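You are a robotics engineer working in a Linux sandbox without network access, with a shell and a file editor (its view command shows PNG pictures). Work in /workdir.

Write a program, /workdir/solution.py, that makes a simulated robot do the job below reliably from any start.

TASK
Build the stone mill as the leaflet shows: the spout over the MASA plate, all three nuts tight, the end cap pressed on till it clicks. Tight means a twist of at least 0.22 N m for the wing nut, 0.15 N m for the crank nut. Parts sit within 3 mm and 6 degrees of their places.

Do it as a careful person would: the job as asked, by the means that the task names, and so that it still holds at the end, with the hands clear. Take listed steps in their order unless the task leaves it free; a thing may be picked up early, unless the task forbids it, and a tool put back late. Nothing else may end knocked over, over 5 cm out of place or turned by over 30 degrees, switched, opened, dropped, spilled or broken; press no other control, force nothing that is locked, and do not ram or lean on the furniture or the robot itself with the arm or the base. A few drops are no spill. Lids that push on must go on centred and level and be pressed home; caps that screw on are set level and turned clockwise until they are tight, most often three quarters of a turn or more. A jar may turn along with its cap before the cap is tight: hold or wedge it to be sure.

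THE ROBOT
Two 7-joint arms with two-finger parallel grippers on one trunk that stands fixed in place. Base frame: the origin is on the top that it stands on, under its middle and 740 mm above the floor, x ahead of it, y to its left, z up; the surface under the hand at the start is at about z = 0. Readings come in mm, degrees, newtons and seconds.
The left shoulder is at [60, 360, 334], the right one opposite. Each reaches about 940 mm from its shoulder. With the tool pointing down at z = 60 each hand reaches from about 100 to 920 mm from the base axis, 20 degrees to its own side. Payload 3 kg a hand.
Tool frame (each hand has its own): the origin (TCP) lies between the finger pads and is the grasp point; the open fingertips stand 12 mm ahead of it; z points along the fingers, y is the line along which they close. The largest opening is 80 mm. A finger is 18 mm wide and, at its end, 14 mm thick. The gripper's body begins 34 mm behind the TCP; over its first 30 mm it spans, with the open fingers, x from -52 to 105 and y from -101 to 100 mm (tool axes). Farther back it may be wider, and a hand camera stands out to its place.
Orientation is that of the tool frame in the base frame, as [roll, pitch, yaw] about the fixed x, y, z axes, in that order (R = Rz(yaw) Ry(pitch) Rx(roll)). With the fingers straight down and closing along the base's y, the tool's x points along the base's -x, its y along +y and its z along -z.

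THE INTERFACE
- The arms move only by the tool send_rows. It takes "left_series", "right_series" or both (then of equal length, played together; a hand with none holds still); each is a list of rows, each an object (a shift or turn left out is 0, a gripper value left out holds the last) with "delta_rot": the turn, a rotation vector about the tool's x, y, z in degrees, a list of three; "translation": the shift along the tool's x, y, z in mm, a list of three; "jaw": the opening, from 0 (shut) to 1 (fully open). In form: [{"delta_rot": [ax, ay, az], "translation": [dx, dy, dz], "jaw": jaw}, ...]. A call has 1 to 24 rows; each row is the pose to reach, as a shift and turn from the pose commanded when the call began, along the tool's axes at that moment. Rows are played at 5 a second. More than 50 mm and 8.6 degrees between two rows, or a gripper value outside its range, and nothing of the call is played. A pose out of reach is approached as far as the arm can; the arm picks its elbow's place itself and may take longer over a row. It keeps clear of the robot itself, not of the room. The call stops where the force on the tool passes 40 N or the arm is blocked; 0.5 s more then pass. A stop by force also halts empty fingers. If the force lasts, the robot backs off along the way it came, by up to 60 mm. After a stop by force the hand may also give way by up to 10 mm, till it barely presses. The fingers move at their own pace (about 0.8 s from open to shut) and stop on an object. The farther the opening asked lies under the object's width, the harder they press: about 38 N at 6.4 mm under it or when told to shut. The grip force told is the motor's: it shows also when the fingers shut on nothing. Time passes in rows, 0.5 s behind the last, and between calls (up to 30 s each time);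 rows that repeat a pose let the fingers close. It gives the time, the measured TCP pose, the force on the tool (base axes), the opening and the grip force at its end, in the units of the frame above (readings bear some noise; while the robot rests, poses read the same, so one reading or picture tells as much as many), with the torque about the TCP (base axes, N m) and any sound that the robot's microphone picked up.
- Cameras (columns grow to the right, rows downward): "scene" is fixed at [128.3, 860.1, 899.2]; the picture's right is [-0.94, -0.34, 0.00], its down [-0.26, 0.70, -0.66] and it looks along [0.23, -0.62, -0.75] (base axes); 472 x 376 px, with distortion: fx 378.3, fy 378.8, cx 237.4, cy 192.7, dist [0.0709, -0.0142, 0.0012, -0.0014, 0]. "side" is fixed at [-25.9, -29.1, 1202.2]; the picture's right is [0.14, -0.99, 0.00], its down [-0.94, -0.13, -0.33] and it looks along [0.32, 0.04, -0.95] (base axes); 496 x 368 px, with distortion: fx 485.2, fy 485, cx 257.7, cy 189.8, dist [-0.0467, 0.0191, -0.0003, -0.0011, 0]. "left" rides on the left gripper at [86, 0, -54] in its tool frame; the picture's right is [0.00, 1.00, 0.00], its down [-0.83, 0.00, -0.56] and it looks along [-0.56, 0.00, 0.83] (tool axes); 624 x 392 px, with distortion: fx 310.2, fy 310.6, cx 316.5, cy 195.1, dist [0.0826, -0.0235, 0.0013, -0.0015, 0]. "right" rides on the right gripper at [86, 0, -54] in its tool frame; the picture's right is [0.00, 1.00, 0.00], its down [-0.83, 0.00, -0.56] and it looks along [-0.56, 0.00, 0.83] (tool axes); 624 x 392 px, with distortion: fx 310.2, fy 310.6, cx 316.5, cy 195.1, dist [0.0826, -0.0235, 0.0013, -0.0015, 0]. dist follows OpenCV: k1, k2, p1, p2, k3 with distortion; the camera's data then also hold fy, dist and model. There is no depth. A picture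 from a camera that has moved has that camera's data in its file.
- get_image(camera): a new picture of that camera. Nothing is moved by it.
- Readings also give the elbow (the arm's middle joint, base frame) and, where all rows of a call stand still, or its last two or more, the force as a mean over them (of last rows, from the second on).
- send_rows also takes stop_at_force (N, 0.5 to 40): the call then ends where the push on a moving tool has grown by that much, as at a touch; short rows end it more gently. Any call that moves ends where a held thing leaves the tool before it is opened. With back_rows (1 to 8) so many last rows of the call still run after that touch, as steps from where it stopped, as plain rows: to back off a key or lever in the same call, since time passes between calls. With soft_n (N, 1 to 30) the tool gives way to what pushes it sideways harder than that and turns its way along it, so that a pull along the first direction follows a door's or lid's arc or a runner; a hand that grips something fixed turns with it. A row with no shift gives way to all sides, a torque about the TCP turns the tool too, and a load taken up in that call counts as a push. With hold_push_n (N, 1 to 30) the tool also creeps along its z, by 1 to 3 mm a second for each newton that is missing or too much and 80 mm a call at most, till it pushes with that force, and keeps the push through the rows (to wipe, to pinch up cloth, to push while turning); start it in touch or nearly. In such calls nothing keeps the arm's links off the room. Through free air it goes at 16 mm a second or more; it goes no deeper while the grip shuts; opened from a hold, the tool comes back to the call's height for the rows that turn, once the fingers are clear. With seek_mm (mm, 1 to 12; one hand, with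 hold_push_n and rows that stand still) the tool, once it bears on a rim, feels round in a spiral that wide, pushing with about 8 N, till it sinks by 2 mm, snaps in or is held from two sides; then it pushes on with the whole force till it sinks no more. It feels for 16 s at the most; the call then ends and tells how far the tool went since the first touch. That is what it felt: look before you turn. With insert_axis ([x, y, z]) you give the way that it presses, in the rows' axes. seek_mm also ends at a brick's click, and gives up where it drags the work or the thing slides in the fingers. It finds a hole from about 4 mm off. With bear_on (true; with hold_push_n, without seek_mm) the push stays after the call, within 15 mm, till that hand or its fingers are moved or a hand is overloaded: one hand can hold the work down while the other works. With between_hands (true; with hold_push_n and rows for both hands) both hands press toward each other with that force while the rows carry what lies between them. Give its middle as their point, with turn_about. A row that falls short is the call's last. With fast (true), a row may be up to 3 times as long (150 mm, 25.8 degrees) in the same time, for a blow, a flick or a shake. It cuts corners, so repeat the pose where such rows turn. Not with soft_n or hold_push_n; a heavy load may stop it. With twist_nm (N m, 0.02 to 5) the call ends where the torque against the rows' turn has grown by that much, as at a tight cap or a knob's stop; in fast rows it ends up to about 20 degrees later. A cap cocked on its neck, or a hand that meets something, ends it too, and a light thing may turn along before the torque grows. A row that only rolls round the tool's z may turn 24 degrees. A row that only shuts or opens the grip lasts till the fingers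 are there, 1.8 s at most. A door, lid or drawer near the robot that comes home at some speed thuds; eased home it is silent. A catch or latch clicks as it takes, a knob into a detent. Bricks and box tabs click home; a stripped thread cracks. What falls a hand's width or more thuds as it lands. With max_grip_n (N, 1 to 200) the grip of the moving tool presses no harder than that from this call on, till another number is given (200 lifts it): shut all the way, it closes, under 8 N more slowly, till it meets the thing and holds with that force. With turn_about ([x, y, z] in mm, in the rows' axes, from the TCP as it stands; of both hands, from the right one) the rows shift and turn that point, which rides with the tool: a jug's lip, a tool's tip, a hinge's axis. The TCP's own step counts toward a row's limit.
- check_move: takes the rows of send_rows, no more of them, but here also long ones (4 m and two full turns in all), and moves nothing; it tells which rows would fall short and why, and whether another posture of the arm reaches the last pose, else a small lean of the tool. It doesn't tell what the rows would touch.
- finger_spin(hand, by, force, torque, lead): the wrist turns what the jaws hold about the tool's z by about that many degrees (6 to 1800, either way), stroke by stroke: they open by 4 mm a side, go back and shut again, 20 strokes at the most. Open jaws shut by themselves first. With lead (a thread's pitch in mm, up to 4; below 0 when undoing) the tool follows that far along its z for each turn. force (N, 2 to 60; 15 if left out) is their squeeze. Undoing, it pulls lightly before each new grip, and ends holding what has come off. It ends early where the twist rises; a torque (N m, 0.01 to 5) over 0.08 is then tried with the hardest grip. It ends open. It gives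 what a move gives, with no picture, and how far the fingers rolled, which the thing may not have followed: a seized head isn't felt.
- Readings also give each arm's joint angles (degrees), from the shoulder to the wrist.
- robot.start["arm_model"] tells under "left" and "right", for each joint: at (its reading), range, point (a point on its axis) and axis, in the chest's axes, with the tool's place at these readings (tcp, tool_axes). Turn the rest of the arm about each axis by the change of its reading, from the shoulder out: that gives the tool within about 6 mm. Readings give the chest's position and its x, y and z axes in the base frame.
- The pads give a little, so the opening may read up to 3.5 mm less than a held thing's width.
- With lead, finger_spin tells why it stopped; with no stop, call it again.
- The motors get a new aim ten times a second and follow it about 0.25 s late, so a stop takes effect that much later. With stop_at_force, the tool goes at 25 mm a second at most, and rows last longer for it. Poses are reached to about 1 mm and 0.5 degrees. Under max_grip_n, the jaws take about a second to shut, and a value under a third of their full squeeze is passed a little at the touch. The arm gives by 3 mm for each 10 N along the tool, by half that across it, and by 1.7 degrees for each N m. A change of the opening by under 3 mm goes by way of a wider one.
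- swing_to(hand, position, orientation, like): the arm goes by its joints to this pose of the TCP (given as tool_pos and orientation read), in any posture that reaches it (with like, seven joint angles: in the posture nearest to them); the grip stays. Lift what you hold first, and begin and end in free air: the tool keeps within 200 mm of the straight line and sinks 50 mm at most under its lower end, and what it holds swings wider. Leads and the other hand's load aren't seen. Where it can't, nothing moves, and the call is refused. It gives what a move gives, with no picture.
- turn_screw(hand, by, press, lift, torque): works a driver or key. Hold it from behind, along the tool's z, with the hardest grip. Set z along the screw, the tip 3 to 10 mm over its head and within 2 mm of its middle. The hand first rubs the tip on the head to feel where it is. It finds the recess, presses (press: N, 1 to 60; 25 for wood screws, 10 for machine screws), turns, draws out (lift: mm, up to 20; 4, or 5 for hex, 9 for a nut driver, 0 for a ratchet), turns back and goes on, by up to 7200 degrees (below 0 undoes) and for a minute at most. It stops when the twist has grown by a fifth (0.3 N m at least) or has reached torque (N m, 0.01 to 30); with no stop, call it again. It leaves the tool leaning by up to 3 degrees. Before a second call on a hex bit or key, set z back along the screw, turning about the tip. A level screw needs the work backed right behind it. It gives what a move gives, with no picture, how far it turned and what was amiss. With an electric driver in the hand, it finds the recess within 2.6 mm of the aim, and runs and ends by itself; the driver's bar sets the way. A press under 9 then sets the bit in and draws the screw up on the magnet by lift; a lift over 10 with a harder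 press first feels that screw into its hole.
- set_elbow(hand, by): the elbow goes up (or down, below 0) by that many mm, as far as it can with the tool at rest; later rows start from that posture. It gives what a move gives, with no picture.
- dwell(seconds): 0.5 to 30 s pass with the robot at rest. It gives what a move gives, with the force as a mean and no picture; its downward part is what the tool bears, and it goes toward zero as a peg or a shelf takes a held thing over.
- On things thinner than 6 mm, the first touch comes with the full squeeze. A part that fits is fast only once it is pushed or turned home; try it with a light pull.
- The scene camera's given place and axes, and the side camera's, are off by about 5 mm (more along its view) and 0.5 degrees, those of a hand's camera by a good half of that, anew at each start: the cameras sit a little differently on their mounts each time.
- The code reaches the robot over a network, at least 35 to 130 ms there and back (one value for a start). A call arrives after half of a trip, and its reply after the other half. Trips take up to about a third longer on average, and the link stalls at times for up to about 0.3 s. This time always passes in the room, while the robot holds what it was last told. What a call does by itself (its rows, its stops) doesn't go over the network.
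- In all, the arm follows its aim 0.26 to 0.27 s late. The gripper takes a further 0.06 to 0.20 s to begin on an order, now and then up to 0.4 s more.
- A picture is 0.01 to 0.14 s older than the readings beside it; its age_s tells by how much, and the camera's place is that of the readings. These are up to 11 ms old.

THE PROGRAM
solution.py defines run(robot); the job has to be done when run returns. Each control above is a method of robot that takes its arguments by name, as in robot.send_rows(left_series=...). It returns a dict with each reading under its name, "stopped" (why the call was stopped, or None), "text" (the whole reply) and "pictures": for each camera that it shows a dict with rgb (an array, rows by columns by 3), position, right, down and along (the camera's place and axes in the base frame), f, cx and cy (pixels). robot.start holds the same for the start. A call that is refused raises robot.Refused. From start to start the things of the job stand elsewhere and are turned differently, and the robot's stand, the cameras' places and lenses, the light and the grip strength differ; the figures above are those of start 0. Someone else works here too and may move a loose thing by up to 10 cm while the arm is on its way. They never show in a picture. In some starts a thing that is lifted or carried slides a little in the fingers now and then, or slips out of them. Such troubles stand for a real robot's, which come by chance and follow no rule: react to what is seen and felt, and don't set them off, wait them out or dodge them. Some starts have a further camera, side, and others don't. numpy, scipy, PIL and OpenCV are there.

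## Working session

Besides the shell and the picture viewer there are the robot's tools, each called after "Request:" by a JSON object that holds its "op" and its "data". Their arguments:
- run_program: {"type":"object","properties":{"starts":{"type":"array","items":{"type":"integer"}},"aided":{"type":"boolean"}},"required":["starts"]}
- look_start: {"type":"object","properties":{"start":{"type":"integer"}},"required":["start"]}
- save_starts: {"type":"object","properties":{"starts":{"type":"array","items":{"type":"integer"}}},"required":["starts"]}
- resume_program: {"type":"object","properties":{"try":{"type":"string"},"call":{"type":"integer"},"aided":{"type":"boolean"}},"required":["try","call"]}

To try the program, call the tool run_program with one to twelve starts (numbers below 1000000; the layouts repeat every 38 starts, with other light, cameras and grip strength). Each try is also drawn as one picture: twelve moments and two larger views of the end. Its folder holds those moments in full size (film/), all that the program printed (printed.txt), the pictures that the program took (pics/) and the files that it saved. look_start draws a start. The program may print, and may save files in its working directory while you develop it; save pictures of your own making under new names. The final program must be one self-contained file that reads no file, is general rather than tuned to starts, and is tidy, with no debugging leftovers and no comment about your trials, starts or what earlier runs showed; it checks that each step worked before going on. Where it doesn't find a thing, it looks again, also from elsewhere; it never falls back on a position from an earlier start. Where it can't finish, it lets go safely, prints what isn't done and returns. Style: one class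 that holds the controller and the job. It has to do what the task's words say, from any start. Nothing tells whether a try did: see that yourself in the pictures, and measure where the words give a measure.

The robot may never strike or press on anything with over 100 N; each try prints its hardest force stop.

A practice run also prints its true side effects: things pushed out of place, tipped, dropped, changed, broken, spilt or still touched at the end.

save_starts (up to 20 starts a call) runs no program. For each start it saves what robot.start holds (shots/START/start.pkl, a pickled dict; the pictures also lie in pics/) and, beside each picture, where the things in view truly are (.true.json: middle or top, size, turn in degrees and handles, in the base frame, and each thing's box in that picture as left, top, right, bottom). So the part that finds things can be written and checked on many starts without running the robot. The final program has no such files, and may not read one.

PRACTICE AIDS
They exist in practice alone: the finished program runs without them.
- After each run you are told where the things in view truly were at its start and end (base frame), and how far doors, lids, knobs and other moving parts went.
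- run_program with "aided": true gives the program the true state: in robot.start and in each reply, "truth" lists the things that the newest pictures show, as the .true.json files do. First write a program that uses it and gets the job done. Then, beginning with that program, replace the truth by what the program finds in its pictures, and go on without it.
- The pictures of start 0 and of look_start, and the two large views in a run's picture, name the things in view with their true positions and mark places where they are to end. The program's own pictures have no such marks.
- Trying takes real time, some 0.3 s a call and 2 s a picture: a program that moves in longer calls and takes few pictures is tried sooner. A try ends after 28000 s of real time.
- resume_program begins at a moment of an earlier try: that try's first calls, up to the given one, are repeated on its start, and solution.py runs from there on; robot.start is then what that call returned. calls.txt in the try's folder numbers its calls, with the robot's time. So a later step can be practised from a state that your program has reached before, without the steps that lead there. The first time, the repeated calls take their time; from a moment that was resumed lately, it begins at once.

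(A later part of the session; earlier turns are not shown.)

```bash
cd /workdir; cat src/f_kinds.py src/m_motion.py
```

```text
# ---------------------------------------------------------------- the kinds of parts and how to hold them

def pinch(point, azimuth, lean, width, cost=0.0, spare=11, roll=0.0, exact=True):
    """A grasp in a part's frame. The fingers close across the azimuth; a positive lean lifts the camera.

    A grasp that is not exact serves only to move the part about on the table.
    """
    pose = shift(*point) @ turn(z=azimuth) @ turn(x=roll) @ turn(y=lean) @ DOWN
    return Record(pose=pose, width=width, opening=min(width + spare, 80), offset=0.0, cost=cost, exact=exact)


def over(floor, lean):
    """The height of the tool when its leaning fingertips are just over a floor."""
    return floor + TIP * np.cos(np.radians(lean)) + 9 * abs(np.sin(np.radians(lean)))


def lowest_tip(tool):
    return tool[2, 3] + TIP * tool[2, 2] - 9 * abs(tool[2, 0])


def round_pinches(floor, width, leans, exact_leans, step=15, x=0, cost=0.0):
    return [pinch((x, 0, over(floor, lean)), azimuth, lean, width, cost + abs(lean) / 25, exact=lean in exact_leans)
            for azimuth, lean in product(range(0, 360, step), leans)]


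def turned(grasp, angle):
    return Record(**{**vars(grasp), "pose": turn(z=angle) @ grasp.pose})


def filling(shape):
    """Balls that cover the shape, for keeping it clear of things while it is carried."""
    step = np.clip(norm(shape.high - shape.low) / 14, 5, 13)
    axes = [np.linspace(low + 2, high - 2, int((high - low) / step) + 2) for low, high in zip(shape.low, shape.high)]
    points = np.array(list(product(*axes)))
    points = points[distance(shape, points) < 0.45 * step]
    return np.c_[points, np.full(len(points), 0.4 * step)]


def kind(shape, colours, level, period, grasps, outline_period=None, rest=np.eye(4)):
    """level is the height at which it shows best; period is the turn that leaves it as it was, 0 if any does."""
    return Record(shape=shape, colours=colours, level=level, period=period, grasps=grasps, rest=rest, righted=[],
                  balls=filling(shape), outline_period=period if outline_period is None else outline_period)


def resting(shape, attitude):
    """The pose with this attitude in which the shape touches the table, with its middle over the origin."""
    skin = np.vstack([outline(piece, section, 3)[0] for piece in shape.lofts if not piece.hole for section in piece.sections])
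    pose = attitude @ shift(*-shape.middle)
    return raised(pose, -apply(pose, skin)[:, 2].min())


def tipped(sort, angle, spin=0, point=None, width=None, reversible=False):
    """A kind as it lies when it has tipped over by the angle, to be pinched at the point or else as usual.

    Let go in a righted pose, it stands up, or falls on its side if it was upside down.
    """
    tilts = [angle, max(angle - 78, 0)] + [angle + 78] * reversible
    rest, *righted = (resting(sort.shape, turn(y=tilt) @ turn(z=spin)) for tilt in tilts)
    grasps = [pinch(apply(rest, point), side, lean, width, abs(lean) / 50, 14)
              for side, lean in product(SIDES, range(-42, 55, 6))] if point else []
    for grasp in grasps:
        grasp.pose = inv(rest) @ grasp.pose
        for pose in (rest, righted[0], rest):
            grasp.pose = inv(pose) @ raised(pose @ grasp.pose, max(1.5 - lowest_tip(pose @ grasp.pose), 0))
    return Record(**{**vars(sort), "rest": rest, "righted": righted, "grasps": grasps or sort.grasps, "period": 360, "leeway": (3, 3, 2),
                     "outline_period": 0 if angle == 180 else 180 if reversible else 360, "level": apply(rest, sort.shape.middle)[2]})


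SIDES = (0, 180)
LEANS = (0, 20, -20, 40, -40, 55)
KINDS = {
    "trough": kind(TROUGH, (GREY,), 12, 360, [
        turned(pinch((0, 78.1, over(5.5, lean)), side, lean, 3, abs(lean) / 20, 24), angle)
        for angle, side, lean in product(range(120, 421, 10), SIDES, (0, 20, -20))]),
    "runner stone": kind(RUNNER, (GREY, RED), 26, 90, round_pinches(29, 52, (42, 62), (42, 62), 5, cost=-1.5) + round_pinches(29, 52, (0, 20), ()), 0),
    "bed stone": kind(BED, (GREY,), 26, 90, [
        turned(pinch((0, 35.5, over(14.5, lean)), side, lean, 38, abs(lean) / 15, 14), angle)
        for angle, side, lean in product(range(0, 360, 90), SIDES, (0, 12, -12))], 0),
    "hopper": kind(HOPPER, (GREY,), 42, 0, [
        turned(pinch((0, 52.5, 48), side, lean, 3, abs(lean) / 20, 50, 39 if side else -39), angle)
        for angle, side, lean in product(range(0, 360, 15), SIDES, (0, 20, -20))]),
    "bridge": kind(BRIDGE, (RED,), 12, 180, [
        pinch((x, 0, over(1, lean)), side, lean, 26, abs(lean) / 30 + abs(x) / 40)
        for x, side, lean in product((-55, -45, -35, 35, 45, 55), SIDES, (0, 15, -15, 30, -30))]),
    "spindle": kind(SPINDLE, (GREY,), 12, 90, [
        turned(pinch((np.sign(lean) * (over(1, 90 - abs(lean)) - 6), 0, z), 0, lean, 12, (z - 95) / 12 + abs(lean) / 60), angle)
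        for angle, z, lean in product(range(0, 360, 90), (97, 108), (-90, -75, -60, -48, 68, 78, 90))],
        360, shift(-95, 0, 6) @ turn(y=90)),
    "crank": kind(CRANK, (RED,), 12, 360, [
        pinch((x, 0, over(floor, lean)), side, lean, width, abs(lean) / 25 + (x == 0) / 2)
        for (x, floor, width), side, lean in product(((-30, 1, 16), (0, 3, 24)), SIDES, LEANS)]
        + round_pinches(42, 7.6, LEANS, (), 30, -CRANK_ARM, 2)),
    "feed worm": kind(WORM, (GREY,), 42, 90, round_pinches(30, 25, (44, 56), (44, 56), 5, cost=-1.5) + round_pinches(24, 25, LEANS, ()), 0),
    "grip": kind(GRIP, (HANDLE,), 42, 0, round_pinches(28, 26, LEANS, (0, 20, -20))),
    "bush": kind(BUSH, (BRASS, GLARE), 12, 0, round_pinches(13.5, 28, LEANS, (0,))),
    "crank nut": kind(CRANK_NUT, (BRASS, GLARE), 12, 0, round_pinches(5, 26, LEANS, (0,))),
    "wing nut": kind(WING_NUT, (GREY,), 12, 180, round_pinches(3.5, 16, LEANS, (0,), 180) + [
        turned(grasp, 90) for grasp in round_pinches(6, 36, LEANS, (), 180, cost=1)]),
    "end cap": kind(CAP, (GREY,), 12, 0, round_pinches(2, 19, LEANS, (0, 20, -20))),
}
RAKES = [pinch((0, 26, over(3, lean)), -90 if lean > 0 else 90, lean, 50, abs(lean) / 20) for lean in (-5, -15, -25, 15, 30, 40)]
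FORKS = [pinch((-CRANK_ARM, 0, 30), 180 * (lean > 0) + skew, lean, 7.6, abs(skew) / 40, 28)
         for lean, skew in product((60, 75, 90, -48, -60, -75, -90), (0, 20, -20, 40, -40))]
NUT_STROKE = 52
TIPPED = {
    "feed worm": [(90, 0, (0, 0, 25), 25, True)],
    "grip": [(90, 0, (0, 0, 27.6), 27, True)],
    "hopper": [(60,), (180, 0, (0, 0, 5), 59)],
    "bush": [(angle, 0, (0, 0, 17), 28) for angle in (68, 90, 180)],
    "crank nut": [(angle, 0, (0, 0, 11), 26) for angle in (90, 180)],
    "end cap": [(angle, 0, (0, 0, 8), 19) for angle in (90, 180)],
    "wing nut": [(97, 90, (0, 0, 17), 35), (51, 0, (0, 0, 6), 16)],
    "crank": [(97, spin, (-CRANK_ARM, 0, 45), 7.6) for spin in (90, -90)],
}

for name, sort in KINDS.items():
    sort.push = {"runner stone": 4, "feed worm": 4, "grip": 5, "bush": 4}.get(name, 3)
    sort.slack = {"trough": 1.2, "bed stone": 1.5, "runner stone": 10, "feed worm": 8, "crank": 8, "bridge": 0.5}.get(name, 0)
    sort.pivot = 5 if name in ("trough", "spindle", "crank", "bridge", "bed stone", "hopper") else 1
    sort.leeway = {"spindle": (18, 5, 25), "bridge": (8, 5, 20), "wing nut": (3, 25, 25), "trough": (3, 4, 0), "bed stone": (2, 3, 0), "hopper": (2, 4, 0),
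                   "crank": (3, 5, 0), "runner stone": (3, 15, 8), "feed worm": (4.5, 15, 4), "grip": (4.5, 15, 3)}.get(name, (5, 15, 25))
    sort.short = {"runner stone": 7, "feed worm": 2.5}.get(name, 0)
    sort.tipped = [tipped(sort, *way) for way in TIPPED.get(name, ())]


def spiral(radius, slack, phase):
    """Offsets (x, y, turn) that wind out to the radius and come back to the middle, while they rock by the slack."""
    count = int(np.clip(6 * radius + 2, 10, 22))
    shares = np.sqrt(np.arange(1, count + 1) / count)
    angles = phase + shares * min(count * 2.6 / radius, 2 * np.pi * radius / 0.9)
    out = np.c_[radius * shares * np.cos(angles), radius * shares * np.sin(angles), slack * np.sin(np.arange(1, count + 1) * 2 * np.pi / count)]
    return np.vstack([out, 0.4 * out[-1], np.zeros(3)])


def part_span(shape):
    return (shape.high - shape.low)[:2].max()


def like_poses(pose, sort):
    """The poses in which a part of this kind looks and fits the same."""
    return [pose @ turn(z=angle) for angle in range(0, 360, sort.period or 30)]


# ---------------------------------------------------------------- the controller and the job

Trouble = RuntimeError


class MillBuilder:
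    HANDS = ("left", "right")

    def __init__(self, robot):
        self.robot = robot
        self.state = dict(robot.start)
        chest = shift(*self.state["chest position"])
        chest[:3, :3] = Rotation.from_matrix(np.array(self.state["chest axes"]).T).as_matrix()
        self.arms = {hand: make_arm(self.state["arm_model"][hand], chest) for hand in self.HANDS}
        self.stand = [(POLE, np.eye(4))] + [(PEDESTAL, shift(*arm.shoulder[:2])) for arm in self.arms.values()]
        self.guards = [(PEDESTAL_GUARD, pose) for _, pose in self.stand[1:]]
        self.mount = {hand: np.eye(4) for hand in self.HANDS}
        self.bias = {hand: np.eye(4) for hand in self.HANDS}
        self.aim = {hand: self.reading(hand) for hand in self.HANDS}
        self.load = {hand: None for hand in self.HANDS}
        self.sounds, self.shaken = [], False
        self.troubles = (Trouble, ValueError, robot.Refused)
        self.random = np.random.default_rng(0)
        self.parts = {name: self.new_part(name) for name in ORDER}
        self.fixtures, self.clutter, self.wall, self.base = {}, None, 670.0, None

    # ------------------------------------------------------------ readings and single moves

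    def call(self, control, **arguments):
        reply = getattr(self.robot, control)(**arguments)
        self.state.update(reply)
        self.sounds += [line for line in reply["text"].splitlines() if line.startswith("heard")]
        return reply

    def tool(self, hand):
        """The tool's pose, as the hand's camera last bore it out."""
        return self.bias[hand] @ self.reading(hand)

    def reading(self, hand):
        pose = shift(*self.state[hand + "_tool_pos"])
        pose[:3, :3] = Rotation.from_euler("xyz", self.state[hand + "_orientation"], degrees=True).as_matrix()
        return pose

    def joints(self, hand):
        return np.array(self.state[hand + "_joint angles"], float)

    def opening(self, hand):
        return float(self.state[hand + "_opening"])

    def gripping(self, hand):
        return self.opening(hand) > 1 and self.state[hand + "_grip_force"] > 3

    def other(self, hand):
        return self.HANDS[hand == "left"]

    def look(self, hand):
        view = make_view(self.robot.get_image(camera=hand)["pictures"][hand], self.opening(hand))
        view.hand, view.reading = hand, self.reading(hand)
        view.camera = view.told @ self.mount[hand]
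        self.bias[hand] = view.tool @ inv(view.reading)
        return view

    def play(self, hand, steps, opening=None, **options):
        """Plays poses given from the commanded pose; returns why the robot stopped, if it did."""
        rows = [dict(translation=six[:3].tolist(), delta_rot=six[3:].tolist()) for six in map(untwist, steps)]
        if opening is not None:
            for row, jaw in zip(rows, np.broadcast_to(opening, len(rows))):
                row["jaw"] = float(np.clip(jaw / 80, 0, 1))
        stopped = self.call("send_rows", **{hand + "_series": rows}, **options)["stopped"]
        self.expect(hand, None if stopped else self.aim[hand] @ steps[-1])
        return stopped

    def expect(self, hand, aim):
        """Keeps track of the commanded pose, which the arm reaches only to a millimetre or so."""
        held = aim is not None and norm(untwist(inv(aim) @ self.reading(hand))) < 5
        self.aim[hand] = aim if held else self.reading(hand)

    def follow(self, hand, poses, opening=None, **options):
        """Moves through tool poses, one to a row; returns why the robot stopped, if it did."""
        for first in range(0, len(poses), 24):
            some = np.array(poses[first:first + 24])
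            stopped = self.play(hand, inv(self.commanded(hand)) @ some, opening, **options)
            self.check_load(hand)
            if stopped:
                return stopped
            if norm(untwist(inv(self.tool(hand)) @ some[-1])) > 9 + 0.3 * norm(self.state[hand + "_force"]):
                raise Trouble(f"the {hand} arm fell short of its aim")
        return None

    def commanded(self, hand):
        return self.bias[hand] @ self.aim[hand]

    def glide(self, hand, *legs, **options):
        """Moves straight from pose to pose; each leg is a pose and the mm to go in a row."""
        poses = [self.commanded(hand)]
        for goal, pace in legs:
            start, way = poses[-1], untwist(inv(poses[-1]) @ goal)
            count = int(np.ceil(max(norm(way[:3]) / pace, norm(way[3:]) / 6, 1)))
            poses += [start @ twist(way * k / count) for k in range(1, count + 1)]
        return self.follow(hand, poses[1:], **options)

    def bear_down(self, hand, poses, push, **options):
        """Plays the level part of the poses while the tool sinks or bears down with a steady push."""
        start, poses = self.aim[hand], inv(self.bias[hand]) @ np.array(poses)
        poses[:, 2, 3] = start[2, 3]
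        stopped = self.play(hand, inv(start) @ poses, hold_push_n=push, insert_axis=(-start[2, :3]).tolist(), **options)
        self.expect(hand, None if stopped else raised(poses[-1], self.reading(hand)[2, 3] - start[2, 3]))
        self.check_load(hand)
        return stopped

    def check_load(self, hand):
        load = self.load[hand]
        if load:
            load.part.trail = load.part.trail[-1:] + [apply(self.carried(hand), load.part.shape.middle)]
            if self.opening(hand) < max(load.opening - 6, load.opening / 3):
                load.part.pose, self.load[hand] = None, None
                raise Trouble(f"the {load.part.name} slipped out of the fingers")

    def set_jaws(self, hand, opening, **options):
        return self.play(hand, [np.eye(4)], opening, **options)

    # ------------------------------------------------------------ room to move

    def bodies(self, without=()):
        held = [load.part.name for load in self.load.values() if load]
        parts = [(part.shape, part.pose) for name, part in self.parts.items()
                 if part.pose is not None and name not in without and name not in held]
        return parts + list(self.fixtures.values())

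    def gaps(self, middles, radii, bodies, floor=0.0):
        """The least gap between balls and the room, for each of n placings; far to the sides, unseen things may stand."""
        x, y, z = np.moveaxis(middles, -1, 0)
        gap = np.minimum(body_distance(bodies, middles, radii + 40), np.minimum(self.wall - x, z - floor))
        for aside, height in NEIGHBOURS if self.base is not None else ():
            gap = np.minimum(gap, np.maximum(aside - np.abs(y - self.base[1, 3]), np.maximum(100 - x, z - height)))
        if self.clutter:
            cells = np.moveaxis(middles - self.clutter.corner, -1, 0) / self.clutter.cell
            gap = np.minimum(gap, ndimage.map_coordinates(self.clutter.distances, cells, order=1, cval=1e3))
        return np.minimum((gap - radii).min(-1), 40)

    def hand_gaps(self, poses, openings):
        bodies = self.bodies() + self.stand
        return np.minimum(self.gaps(placed_balls(poses, HAND_BALLS), HAND_BALLS[:, 3], bodies + self.guards),
                          self.gaps(placed_fingers(poses, openings), FINGER_BALLS[:, 3], bodies))

    def robot_balls(self, hand, joints):
        arm = self.arms[hand]
        middles = np.concatenate([link_balls(arm, joints), placed_balls(tool_poses(arm, joints), HAND_HULL)], 1)
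        return middles, np.r_[arm.balls[:, 3], HAND_HULL[:, 3]], np.r_[arm.ball_link, [6] * len(HAND_HULL)]

    def arm_gaps(self, hand, joints, partner=True):
        """The least gap between the arm's links and the room, its own trunk and the other arm."""
        middles, radii, links = self.robot_balls(hand, joints)
        moving, far, trunk = (links > 1) & (links < 6), links > 3, links == 1
        gap = self.gaps(middles[:, moving], radii[moving], self.bodies() + self.stand)
        gap = np.minimum(gap, self.gaps(middles[:, trunk], radii[trunk], self.stand[:1]))
        gap = np.minimum(gap, ball_gaps(middles[:, far], radii[far], middles[:, trunk], radii[trunk]) + 4)
        apart = norm(middles[..., :2] - self.arms[self.other(hand)].shoulder[:2], axis=2) - radii
        gap = np.minimum(gap, np.where((links < 6) | (middles[..., 2] > 215), apart - KEEP_OFF, 40).min(1))
        if partner:
            others, other_radii, _ = self.robot_balls(self.other(hand), self.joints(self.other(hand))[None])
            gap = np.minimum(gap, ball_gaps(middles, radii, others, other_radii) - 10)
        return gap

    def travel_gaps(self, hand, joints):
        poses = tool_poses(self.arms[hand], joints)
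        gap = np.minimum(self.arm_gaps(hand, joints), self.hand_gaps(poses, self.opening(hand)))
        load = self.load[hand]
        if load:
            balls = load.part.kind.balls
            middles = placed_balls(poses @ load.pose, balls)
            others, radii, _ = self.robot_balls(self.other(hand), self.joints(self.other(hand))[None])
            gap = np.minimum(gap, self.gaps(middles, balls[:, 3], self.bodies() + self.stand))
            gap = np.minimum(gap, ball_gaps(middles, balls[:, 3], others, radii))
        return gap

    def postures(self, hand, chains, partner=False):
        """The best joints for each chain of poses (n, k, 4, 4) that the arm can follow, and their costs."""
        arm, count = self.arms[hand], len(chains)
        seeds = posture_seeds(arm, chains[:, 0])
        owner = np.repeat(np.arange(count), seeds.shape[1])
        joints, reached = solve_joints(arm, chains[owner, 0], seeds.reshape(-1, 7), comfort=0.5)
        owner, joints = owner[reached], joints[reached]
        first, cost = joints, np.zeros(len(owner))
        for k in range(chains.shape[1]):
            if not len(owner):
                break
            moved, reached = solve_joints(arm, chains[owner, k], joints, rounds=6 * (k > 0))
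            gap = self.arm_gaps(hand, moved, partner)
            cost = np.maximum(cost, posture_cost(arm, moved) + (np.maximum(30 - gap, 0) / 20) ** 2)
            good = reached & (gap > 8) & (joint_room(arm, moved).min(1) > 3) & (np.abs(moved - joints).max(1) < 50)
            owner, joints, first, cost = owner[good], moved[good], first[good], cost[good]
        cost = cost + np.abs(first - self.joints(hand)).sum(1) / 2000 + np.maximum(-arm.side * chains[owner, 0, 1, 3] - 80, 0) / 100
        best, costs = np.zeros((count, 7)), np.full(count, np.inf)
        for k in np.argsort(-cost):
            best[owner[k]], costs[owner[k]] = first[k], cost[k]
        return best, costs

    def passable(self, hand, ends, end_gaps, margin):
        """Whether the straight way between two postures keeps the margin, or near an end at least that end's room."""
        way = np.linspace(*ends, int(np.abs(ends[1] - ends[0]).max() / 2) + 3)[1:-1]
        needed = np.minimum((np.array(end_gaps) - 2 + 0.8 * np.abs(way[:, None] - ends).max(2)).min(1), margin)
        return all((self.travel_gaps(hand, way[k::4]) > needed[k::4]).all() for k in (2, 0, 1, 3) if k < len(way))

    def retreat(self, hand, joints, margin, height):
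        """Postures that lead in small steps from a tight place to where there is room, and up to the height."""
        arm, way, step = self.arms[hand], [joints], np.zeros(7)
        least = gap = self.travel_gaps(hand, joints[None])[0]
        while (gap < margin + 4 or tool_poses(arm, way[-1])[0, 2, 3] < height) and len(way) < 40:
            lift = solve_joints(arm, raised(tool_poses(arm, way[-1]), 14), way[-1][None], 6, 0.1)[0][0] - way[-1]
            steps = np.repeat([lift, step, 0 * step], 20, 0) + self.random.normal(size=(60, 7)) * np.tile(np.arange(20), 3)[:, None] / 7
            steps *= 5 / np.maximum(np.abs(steps).max(1, keepdims=True), 5)
            tries = np.clip(way[-1] + steps, arm.limits[0] + 3, arm.limits[1] - 3)
            gaps = self.travel_gaps(hand, tries)
            heights = np.minimum(tool_poses(arm, tries)[:, 2, 3], height + 300)
            best = np.argmax(np.minimum(gaps, margin + 6) + heights / 8 - 100 * (gaps < min(least, margin + 4) - 1))
            step, gap = tries[best] - way[-1], gaps[best]
            way.append(tries[best])
        return way

    def connect(self, hand, ends, margin, rounds):
        """The shortest waypoints between two roomy postures in a growing net of further ones, or None."""
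        arm, nodes, checked, fresh, lifted = self.arms[hand], list(ends), {}, [], ends
        margin = min(margin, self.travel_gaps(hand, ends).min() - 3)

        def passable(i, j):
            if (i, j) not in checked:
                checked[i, j] = checked[j, i] = self.passable(hand, np.array([nodes[i], nodes[j]]), (40, 40), margin)
            return checked[i, j]

        for height in (70, 150, 240):
            lifted = solve_joints(arm, raised(tool_poses(arm, ends), height), lifted, comfort=0.3)[0]
            fresh += list(lifted)
        bearings = -arm.side * np.degrees(np.arctan2(*(tool_poses(arm, ends)[:, :2, 3] - arm.shoulder[:2]).T[::-1]))
        fresh += [np.r_[bearing, READY, spin] for bearing in (*bearings, 0) for spin in ends[:, 6]]
        for _ in range(rounds):
            fresh = np.clip(fresh, arm.limits[0] + 4, arm.limits[1] - 4)
            nodes += list(fresh[self.travel_gaps(hand, fresh) > margin + 2])
            lengths = norm((np.array(nodes)[:, None] - nodes) * (1, 1, 1, 1, 0.6, 0.6, 0.3), axis=2) ** 1.1 + 15
            for _ in range(80):
                for pair in (pair for pair, good in checked.items() if not good):
                    lengths[pair] = 0
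                way, before = [0], dijkstra(lengths, indices=1, return_predecessors=True)[1]
                while before[way[-1]] >= 0:
                    way.append(before[way[-1]])
                if len(way) == 1:
                    break
                if all(passable(i, j) for i, j in zip(way, way[1:])):
                    return [nodes[k] for k in way]
            pairs = np.array(nodes)[self.random.integers(len(nodes), size=(2, 40))]
            fresh = between_points(*pairs, self.random.uniform(0, 0.5, (40, 1))) + self.random.normal(0, 15, (40, 7))
        return None

    def plan_path(self, hand, goal):
        """Joint waypoints from here to the goal that keep clear of everything, or None."""
        ends = np.array([self.joints(hand), goal])
        if self.passable(hand, ends, self.travel_gaps(hand, ends), 28):
            return [goal]
        for margin, height, rounds in ((28, 0, 1), (28, 280, 2), (20, 380, 3), (14, 330, 5)):
            head, tail = (self.retreat(hand, end, margin, height) for end in ends)
            middle = self.connect(hand, np.array([head[-1], tail[-1]]), margin, rounds)
            if middle:
                break
        else:
            return None
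        nodes = np.array(head[:-1] + middle + tail[-2::-1])
        gaps, way = self.travel_gaps(hand, nodes), [0]
        while way[-1] < len(nodes) - 1:
            pairs = ([way[-1], k] for k in range(len(nodes) - 1, way[-1] + 1, -1))
            way.append(next((pair[1] for pair in pairs if self.passable(hand, nodes[pair], gaps[pair], margin)), way[-1] + 1))
        return list(nodes[way[1:]])

    def swing(self, hand, goal):
        """Goes straight to these joints, in legs so plain that the robot takes that very way; tells if it got there."""
        way = np.linspace(self.joints(hand), goal, int(np.abs(goal - self.joints(hand)).max() / 3) + 2)
        poses = tool_poses(self.arms[hand], way)
        places, at = poses[:, :3, 3], 0
        while at < len(way) - 1:
            end = at + 1
            for k in range(at + 2, len(way)):
                leg = places[at:k + 1]
                if (k - at > (12 if leg[:, 2].min() < 300 else 30) or leg[:, 2].min() < min(leg[0, 2], leg[-1, 2]) - 20
                        or norm(leg - np.linspace(leg[0], leg[-1], len(leg)), axis=1).max() > 90):
                    break
                end = k
            angles = Rotation.from_matrix(poses[end, :3, :3]).as_euler("xyz", degrees=True)
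            try:
                stopped = self.call("swing_to", hand=hand, position=places[end].tolist(), orientation=angles.tolist(),
                                    like=way[end].tolist())["stopped"]
                self.expect(hand, None if stopped else poses[end])
            except self.robot.Refused:
                end = min(end, at + 8)
                fine = tool_poses(self.arms[hand], np.linspace(way[at], way[end], 3 * (end - at) + 1))
                stopped = self.play(hand, inv(fine[0]) @ fine[1:])
            self.check_load(hand)
            if stopped:
                raise Trouble(f"the {hand} arm was stopped on its way: {stopped}")
            if norm(np.subtract(*link_balls(self.arms[hand], np.array([self.joints(hand), way[end]]))), axis=1).max() > 30:
                return False
            at = end
        return True

    def travel(self, hand, goal):
        """Takes the arm to these joints, first sending the other arm away unless it holds something."""
        if not (self.load[self.other(hand)] or self.gripping(self.other(hand))):
            self.park(self.other(hand))
        pose = tool_poses(self.arms[hand], goal)[0]
        for _ in range(5):
            path = self.plan_path(hand, goal)
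            if path is None:
                break
            if all(self.swing(hand, joints) for joints in path) or norm(untwist(inv(self.reading(hand)) @ pose)) < 3:
                return
        raise Trouble(f"there is no free way for the {hand} arm")

    def parked(self, hand):
        return np.abs(self.joints(hand)[:6] - np.r_[-65, READY]).max() < 12

    def park(self, hand):
        """Folds the arm away to its own side."""
        goal = np.r_[-65, READY, np.clip(self.joints(hand)[6], -120, 30)]
        if not self.parked(hand):
            all(self.swing(hand, joints) for joints in self.plan_path(hand, goal) or ())

    def reach(self, hands, choices, costs):
        """Takes the best suited of the hands to the best of several tool poses; returns that hand, if any gets there."""
        choices, ways = np.array(choices), []
        for hand in hands:
            room = self.hand_gaps(choices, self.opening(hand))
            fits = np.flatnonzero(room > 10)
            if len(fits):
                joints, effort = self.postures(hand, choices[fits, None])
                effort += costs[fits] + (40 - room[fits]) / 20 + np.abs(joints - self.joints(hand)).max(1) / 100
                effort += 0.7 * self.parked(hand) + np.maximum(-self.arms[hand].side * choices[fits, 1, 3], 0) / 150
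                ways.append((effort.min(), hand, joints[effort.argmin()]))
        effort, hand, joints = min(ways, key=lambda way: way[0], default=(np.inf, None, None))
        if np.isinf(effort):
            return None
        self.travel(hand, joints)
        return hand
```

```bash
cd /workdir; cat src/n_see.py
```

```text
    # ------------------------------------------------------------ finding the mill and its parts

    def look_from_above(self, hands, point, height, elevations=(90, 78, 66)):
        """A list with a view of the point, as near to the height and the first elevation as an arm gets; or an empty one."""
        ways = np.array(list(product((1, 1.3), elevations, range(0, 360, 30))))
        poses = np.array([viewpoint(point, far * height / np.sin(np.radians(steep)), steep, bearing) for far, steep, bearing in ways])
        screens = self.stand + [body for body in self.fixtures.values() if body[0] is not UNSEEN]
        clear = [unhidden(np.array([point], float) + (0, 0, 3), (pose @ MOUNT)[:3, 3], screens)[0] for pose in poses]
        costs = 3 * ways[:, 0] + np.abs(elevations[0] - ways[:, 1]) / 12 + np.where(clear, 0, 20)
        hand = self.reach(hands, poses, costs)
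        return [self.look(hand)] if hand else []

    def sweep(self, xs, ys, height):
        """Views of the table from above these places, which are counted from the base."""
        spots = [self.base[:3, 3] + (x, y, 0) for k, y in enumerate(ys) for x in xs[::1 if k % 2 else -1]]
        divide = np.clip(50, min(spot[1] for spot in spots) + 1, max(spot[1] for spot in spots) - 1)
        return [view for spot in spots for view in self.look_from_above([self.HANDS[int(spot[1] < divide)]], spot, height)]

    def mask(self, views, bodies=()):
        """Marks the pixels of each view that show neither the robot nor the wall nor the bodies."""
        for view in views:
            hidden = covered(view, finger_bodies(view.tool, view.opening) + self.stand + list(bodies))
            view.open = ~hidden & (table_points(view)[..., 0] < self.wall - 2)

    def survey(self):
        """Finds the base, the room round it and all the parts."""
        self.fixtures["unseen"] = (UNSEEN, np.eye(4))
        self.park("right")
        views = []
        for hand, spot in (("left", (350, 300, 0)), ("right", (350, -50, 0)), ("left", (400, 550, 0)), ("right", (400, -300, 0))):
            if self.base is None:
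                views += self.look_from_above([hand], spot, 520)
                self.base = self.find_base(views)
        if self.base is None:
            raise Trouble("the mill's base is nowhere to be seen")
        views += self.sweep((-170, 130), (460, 230, 0, -230, -460), 440)
        self.study(views)
        del self.fixtures["unseen"]
        for _ in range(3):
            views += [view for part in self.unproven() for view in self.inspect(part)]
            self.find_parts(self.missing(), views)
        for part in self.missing():
            with suppress(Trouble):
                self.search(part)
        self.map_clutter(views)

    def study(self, views):
        found = self.find_base(views)
        self.base = self.base if found is None else found
        self.calibrate(views)
        self.wall = 1000.0
        self.mask(views)
        self.base = max((self.base, self.base @ turn(z=180)), key=lambda pose: self.plate_contrast(views, pose))
        self.fixtures["base"] = (BASE, self.base)
        self.find_room(views)
        self.find_parts(self.missing(), views)
        self.map_clutter(views)

    def unproven(self):
        return sorted((part for part in self.parts.values() if part.pose is not None and not part.proven),
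                      key=lambda part: -part.pose[1, 3])

    def inspect(self, part):
        """Looks at the part from close by, and forgets its place if it isn't there."""
        middle = apply(part.pose, part.shape.middle)
        height = 190 + 0.3 * norm(part.shape.high - part.shape.low)
        views = self.look_from_above(self.HANDS, middle, height, (74, 86, 62, 50))
        if views and part.strayed and KINDS[part.sort].tipped:
            views += self.look_from_above([views[0].hand], middle, height - 60, (46, 58))
            self.find_attitude(part, views)
        if views:
            self.refit(part, views, anew=True)
        part.proven = not views or self.score(part, views) > 0.19
        if not part.proven:
            part.mistaken.append(middle)
            part.pose = None
        return views

    def find_attitude(self, part, views):
        """Finds from close views which way up a part lies that may have fallen."""
        upright, others, fits = KINDS[part.sort], self.bodies([part.name]), []
        place = shift(*apply(part.pose, part.shape.middle)[:2])
        self.mask(views, others)
        for sort in [upright] + upright.tipped:
            rest = resting(part.shape, sort.rest)
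            pose, support = max((fit_pose(views, part.shape, place @ turn(z=yaw) @ rest, (4, 4, 0.01, 0.01, 0.01, 12), others, place)
                                 for yaw in range(0, sort.outline_period or 1, 30)), key=lambda fit: fit[1])
            fits.append((support * overlap(views, part.shape, pose, sort.colours) * (0.9 if sort.righted else 1), sort, pose))
        self.note("attitude", [(round(fit[0], 2), round(tilt_of(fit[2]))) for fit in fits])
        _, part.kind, part.pose = max(fits, key=lambda fit: fit[0])

    def refit(self, part, views, spread=ON_TABLE, anew=False):
        """Fits a part on the table to the views; anew also tries its other turns."""
        self.mask(views, self.bodies([part.name]))
        seeds = [part.pose]
        if anew and part.sort == "spindle":
            middle = shift(*apply(part.pose, part.shape.middle))
            seeds = [middle @ turn(z=angle) @ inv(middle) @ part.pose @ shift(z=z) for angle in SIDES for z in (-12, 0, 12)]
        elif anew and part.kind.period and not part.kind.outline_period:
            seeds = [part.pose @ turn(z=angle) for angle in range(0, 180, 15)]
        others = self.bodies([part.name])
        part.pose = max((fit_pose(views, part.shape, seed, spread, others) for seed in seeds), key=lambda fit: fit[1])[0]

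    def score(self, part, views):
        """How well the edges and the colours in the views bear out the part's pose, from 0 to 1."""
        support = fit_pose(views, part.shape, part.pose, SNUG, self.bodies([part.name]), searches=0)[1]
        return support * overlap(views, part.shape, part.pose, part.kind.colours)

    def search(self, part):
        """Looks for a part that isn't where it was: where it was last seen or held, in the mill, then all over the table."""
        places = part.trail + [self.base[:3, 3] + (x, y, 0) for y in (0, 230, 460, -230, -460) for x in (-170, 130)]
        part.pose, part.mistaken, part.strayed, part.on_mill, views = None, [], True, False, []
        for count, place in enumerate(np.array(places) * (1, 1, 0)):
            if count == len(part.trail) and self.find_in_mill(part):
                return
            self.fixtures["unseen"] = (solid(lathe([(0, 200), (85, 200)])), shift(*place))
            try:
                views += self.look_from_above(self.HANDS, place, 330)
            finally:
                del self.fixtures["unseen"]
            for _ in range(2):
                self.find_parts([part], views, place)
                if part.pose is not None:
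                    views += self.inspect(part)
                if part.pose is not None:
                    return
        raise Trouble(f"the {part.name} is nowhere to be seen")

    def find_in_mill(self, part):
        """Looks whether a part that was lost over its seat has slid down its way; tells if so."""
        part.kind = KINDS[part.sort]
        seats = self.step_for(part).poses
        if not part.trail or norm((part.trail[-1] - apply(seats[0], part.shape.middle))[:2]) > 25:
            return False
        seats = [raised(seat, -part.kind.short) for seat in seats[::len(seats) // 12 or 1]]
        self.look_at_seat(part, seats if part.kind.period else seats[:1], 1.1, 0.35)
        if part.sort in NUT_HOME or part.sort == "end cap":
            part.seated, part.on_mill = False, part.pose is not None
        return part.pose is not None

    def look_at_seat(self, part, seats, trust, least):
        """Finds from the side whether the part is in one of the seats, stuck above it, or not there at all."""
        part.pose, middle = None, apply(seats[0], part.shape.middle)
        self.fixtures["unseen"] = (solid(lathe([(0, part_span(part.shape) / 2), (160, part_span(part.shape) / 2)])), shift(*middle[:2], 100))
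        try:
            views = self.look_from_above(self.HANDS, middle + (0, 0, 30), 190, (46, 58, 70))
        finally:
            del self.fixtures["unseen"]
        views, others = [self.localise(view) for view in views], self.bodies()
        fits = [(*fit_pose(views, part.shape, raised(seat, height), (1.5, 1.5, 3 if height else 1.2, 1.5, 1.5, 5), others), seat, height)
                for seat in seats for height in range(0, 140, 7)]
        pose, support, seat, height = max(fits, key=lambda fit: fit[1] * (1 if fit[3] else trust))
        miss = untwist(inv(seat) @ pose)
        self.note("from the side", untwist(inv(self.base) @ pose), miss, support, np.array([fit[1] for fit in fits]))
        part.pose = pose if support > least else None
        part.seated = part.pose is not None and norm(miss[:3]) < 3 and norm(miss[3:5]) < 4
        part.on_mill = part.pose is not None and not part.seated

    def missing(self):
        return [part for part in self.parts.values() if part.pose is None]

    def find_base(self, views):
        self.mask(views)
        grid = table_grid((150, 620), (-500, 800))
        evidence = level_map(views, [share_of(tints_of(view), (BOARD, RED)) for view in views], grid, 18)[0]
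        fits = []
        for pose in likely_places(evidence, grid, BASE, np.eye(4), 180, 5):
            pose = shift(*pose[:3, 3]) @ turn(z=wrap(yaw_of(pose), 180))
            fits += [fit_pose([view], BASE, pose, ON_TABLE) for view in best_views(views, pose[:3, 3], 2)]
        pose, support = max(fits, key=lambda fit: fit[1], default=(None, 0))
        return pose if support > 0.3 else None

    def calibrate(self, views):
        """Finds how each camera really sits on its hand, from the finger pads and from the base."""
        merged = [pad_view([view for view in views if view.hand == hand]) for hand in self.HANDS]
        pads = [(view, points, tangents, 4 * weights) for view in merged
                for points, tangents, weights in [pad_edges(view.opening)]]
        self.mount = {view.hand: rough_mount(view) for view in merged}
        for _ in range(2):
            for view in views:
                view.camera = view.told @ self.mount[view.hand]
            sights = [(view, *seen_edges(view, BASE, inv(view.camera) @ self.base, finger_bodies(view.tool, view.opening)))
                      for view in views]
            sights = [sight for sight in sights if len(sight[1]) > 150]

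            def trial(values):
                mounts = {hand: self.mount[hand] @ twist(six) for hand, six in zip(self.HANDS, values[3:].reshape(2, 6))}
                return mounts, self.base @ shift(*values[:2]) @ turn(z=values[2])

            def seen_as(values):
                mounts, base = trial(values)
                return ([inv(sight[0].told @ mounts[sight[0].hand]) @ base for sight in sights]
                        + [inv(MOUNT @ mounts[hand]) for hand in self.HANDS])

            spread = [3, 3, 3] + [2, 2, 2, 0.5, 0.5, 0.5] * 2
            self.mount, self.base = trial(fit_edges(sights + pads, seen_as, spread, (4, 2.5, 1.5))[0])
        for view in views:
            view.camera = view.told @ self.mount[view.hand]

    def plate_contrast(self, views, pose):
        """How much yellower the middle of the base's front is than its ends, if the base has this pose."""
        contrasts = [0.0]
        spots = apply(pose, [[(-85, y + k, z) for k in range(-24, 25, 6) for z in (5, 9, 13)] for y in (0, -75, 75)])
        for view in views:
            pixels, eye = pixels_of(view, spots), apply(inv(pose), view.camera[:3, 3])
            if eye[0] < -110 and in_picture(view, pixels).all() and sample(view.open.astype(np.float32), pixels).min() > 0.5:
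                tints = sample(tints_of(view), pixels).mean(1)
                contrasts.append((tints[1:] - tints[0])[:, :2].sum(1).min())
        return max(contrasts)

    def find_room(self, views):
        """Finds the wall and the leaflet."""
        grid = table_grid((self.base[0, 3] + 60, 950), (self.base[1, 3] - 600, self.base[1, 3] + 600))
        for view in views:
            view.bare = cv2.erode((bare_table(view) & view.open).astype(np.float32), np.ones((3, 3)))
        taken = not_bare(views, grid)[0]
        self.wall = np.percentile(np.where(taken, 0, grid[..., 0]).max(0), 70) + 3
        taken = np.where(grid[..., 0] < self.wall - 4, taken, 0.5).astype(np.float32)
        fits = [fit_pose(best_views(views, pose[:3, 3], 6), LEAFLET, pose, ON_TABLE)
                for pose in likely_places(taken, grid, LEAFLET, turn(z=-16), 33, 4)]
        if fits:
            self.fixtures["leaflet"] = (LEAFLET, max(fits, key=lambda fit: fit[1])[0])

    def candidates(self, sort, views, grid, allowed):
        """Poses on the table at which the views may show this kind of part, with their scores."""
        evidence = level_map(views, [share_of(tints_of(view), sort.colours) for view in views], grid, sort.level)[0]
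        poses = likely_places(evidence, grid, sort.shape, sort.rest, sort.outline_period, 10, allowed)
        if sort.shape is SPINDLE or sort.shape is CRANK:
            poses += [shift(*middle) @ turn(z=180) @ shift(*-middle) @ pose
                      for pose in poses[:3] for middle in [apply(pose, sort.shape.middle)]]
        rough = [(pose, best_views(views, apply(pose, sort.shape.middle), 4)) for pose in poses]
        rough = sorted(((overlap(near, sort.shape, pose, sort.colours), pose, near) for pose, near in rough),
                       key=lambda entry: -entry[0])
        found = []
        for agreement, pose, near in rough[:5]:
            if agreement > 0.5 * rough[0][0]:
                pose, support = fit_pose(near, sort.shape, pose, ON_TABLE, searches=1)
                found.append(Record(kind=sort, pose=pose, score=support * overlap(near, sort.shape, pose, sort.colours)))
        return found

    def find_parts(self, parts, views, around=None):
        """Gives the parts the poses that suit the views best, the large ones first; it searches around a point if given."""
        if around is None:
            grid = table_grid((-60, self.wall), self.base[1, 3] + np.array([-700, 700]))
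        else:
            grid = table_grid(around[0] + np.array([-240, 240]), around[1] + np.array([-240, 240]))
        for large in (True, False):
            wanted = [part for part in parts if (norm(part.shape.high - part.shape.low) > 100) == large]
            self.mask(views, [body for body in self.bodies() if body[0] is not UNSEEN])
            allowed = large or ~large_patches(views, grid)
            sorts = [KINDS[name] for name in dict.fromkeys(part.sort for part in wanted)]
            sorts += [way for sort in sorts for way in sort.tipped if around is not None]
            found = [entry for sort in sorts for entry in self.candidates(sort, views, grid, allowed)]
            for entry in sorted(found, key=lambda entry: -entry.score):
                part = next((part for part in wanted if part.shape is entry.kind.shape and part.pose is None), None)
                if part and entry.score > 0.12 and not self.taken(part, entry.pose):
                    part.pose, part.kind = entry.pose, entry.kind

    def taken(self, part, pose):
        """Whether the part would share its place with a known one, or lie where it was not found before."""
        middle = apply(pose, part.shape.middle)
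        for other in self.parts.values():
            if other.pose is not None and other is not part and not other.seated:
                for a, here, b, there in ((part, pose, other, other.pose), (other, other.pose, part, pose)):
                    spot = apply(inv(there) @ here, a.shape.middle)
                    if norm((spot - b.shape.middle)[:2] / (b.shape.high - b.shape.low)[:2]) < 0.5 and b.sort != "spindle":
                        return True
        return any(norm(middle - place) < 12 for place in part.mistaken)

    def map_clutter(self, views, cell=6.0):
        """Maps whatever else stands on the table, from where it hides the table top."""
        grid = table_grid((-60, self.wall - 8), self.base[1, 3] + np.array([-800, 800]), cell)
        self.mask(views)
        for view in views:
            known = covered(view, [body for body in self.bodies() if body[0] is not UNSEEN] + self.stand, 5)
            bare = (bare_table(view) & view.open) | known
            view.bare = cv2.erode(cv2.medianBlur(bare.astype(np.float32), 3), np.ones((5, 5)))
        table = np.zeros(grid.shape[:2], np.uint8)
        spots = np.argwhere(ndimage.binary_opening(~not_bare(views, grid)[0], iterations=4))
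        cv2.fillConvexPoly(table, cv2.convexHull(spots[:, ::-1].astype(np.int32)), 1)
        filled = np.zeros(table.shape + (36,), bool)
        for k in range(int(110 / cell)):
            filled[..., k] = np.all(not_bare(views, grid + (0, 0, k * cell)), 0)
        filled &= ndimage.binary_erosion(table, iterations=4)[..., None]
        filled &= ndimage.binary_dilation(filled[..., 1:4].all(2), iterations=6)[..., None]
        filled = np.maximum.accumulate(filled[..., ::-1], 2)[..., ::-1]
        distances = np.minimum(ndimage.distance_transform_edt(~filled) * cell - cell / 2, 100) if filled.any() else filled + 100.0
        self.clutter = Record(corner=grid[0, 0], cell=cell, distances=distances)

    def new_part(self, name):
        sort = name if name in KINDS else name.split(" ", 1)[1]
        return Record(name=name, sort=sort, kind=KINDS[sort], shape=KINDS[sort].shape, pose=None, seated=False, on_mill=False,
                      proven=False, strayed=False, relays=0, done=False, mistaken=[], trail=[], tried=[], shunned=[])
```

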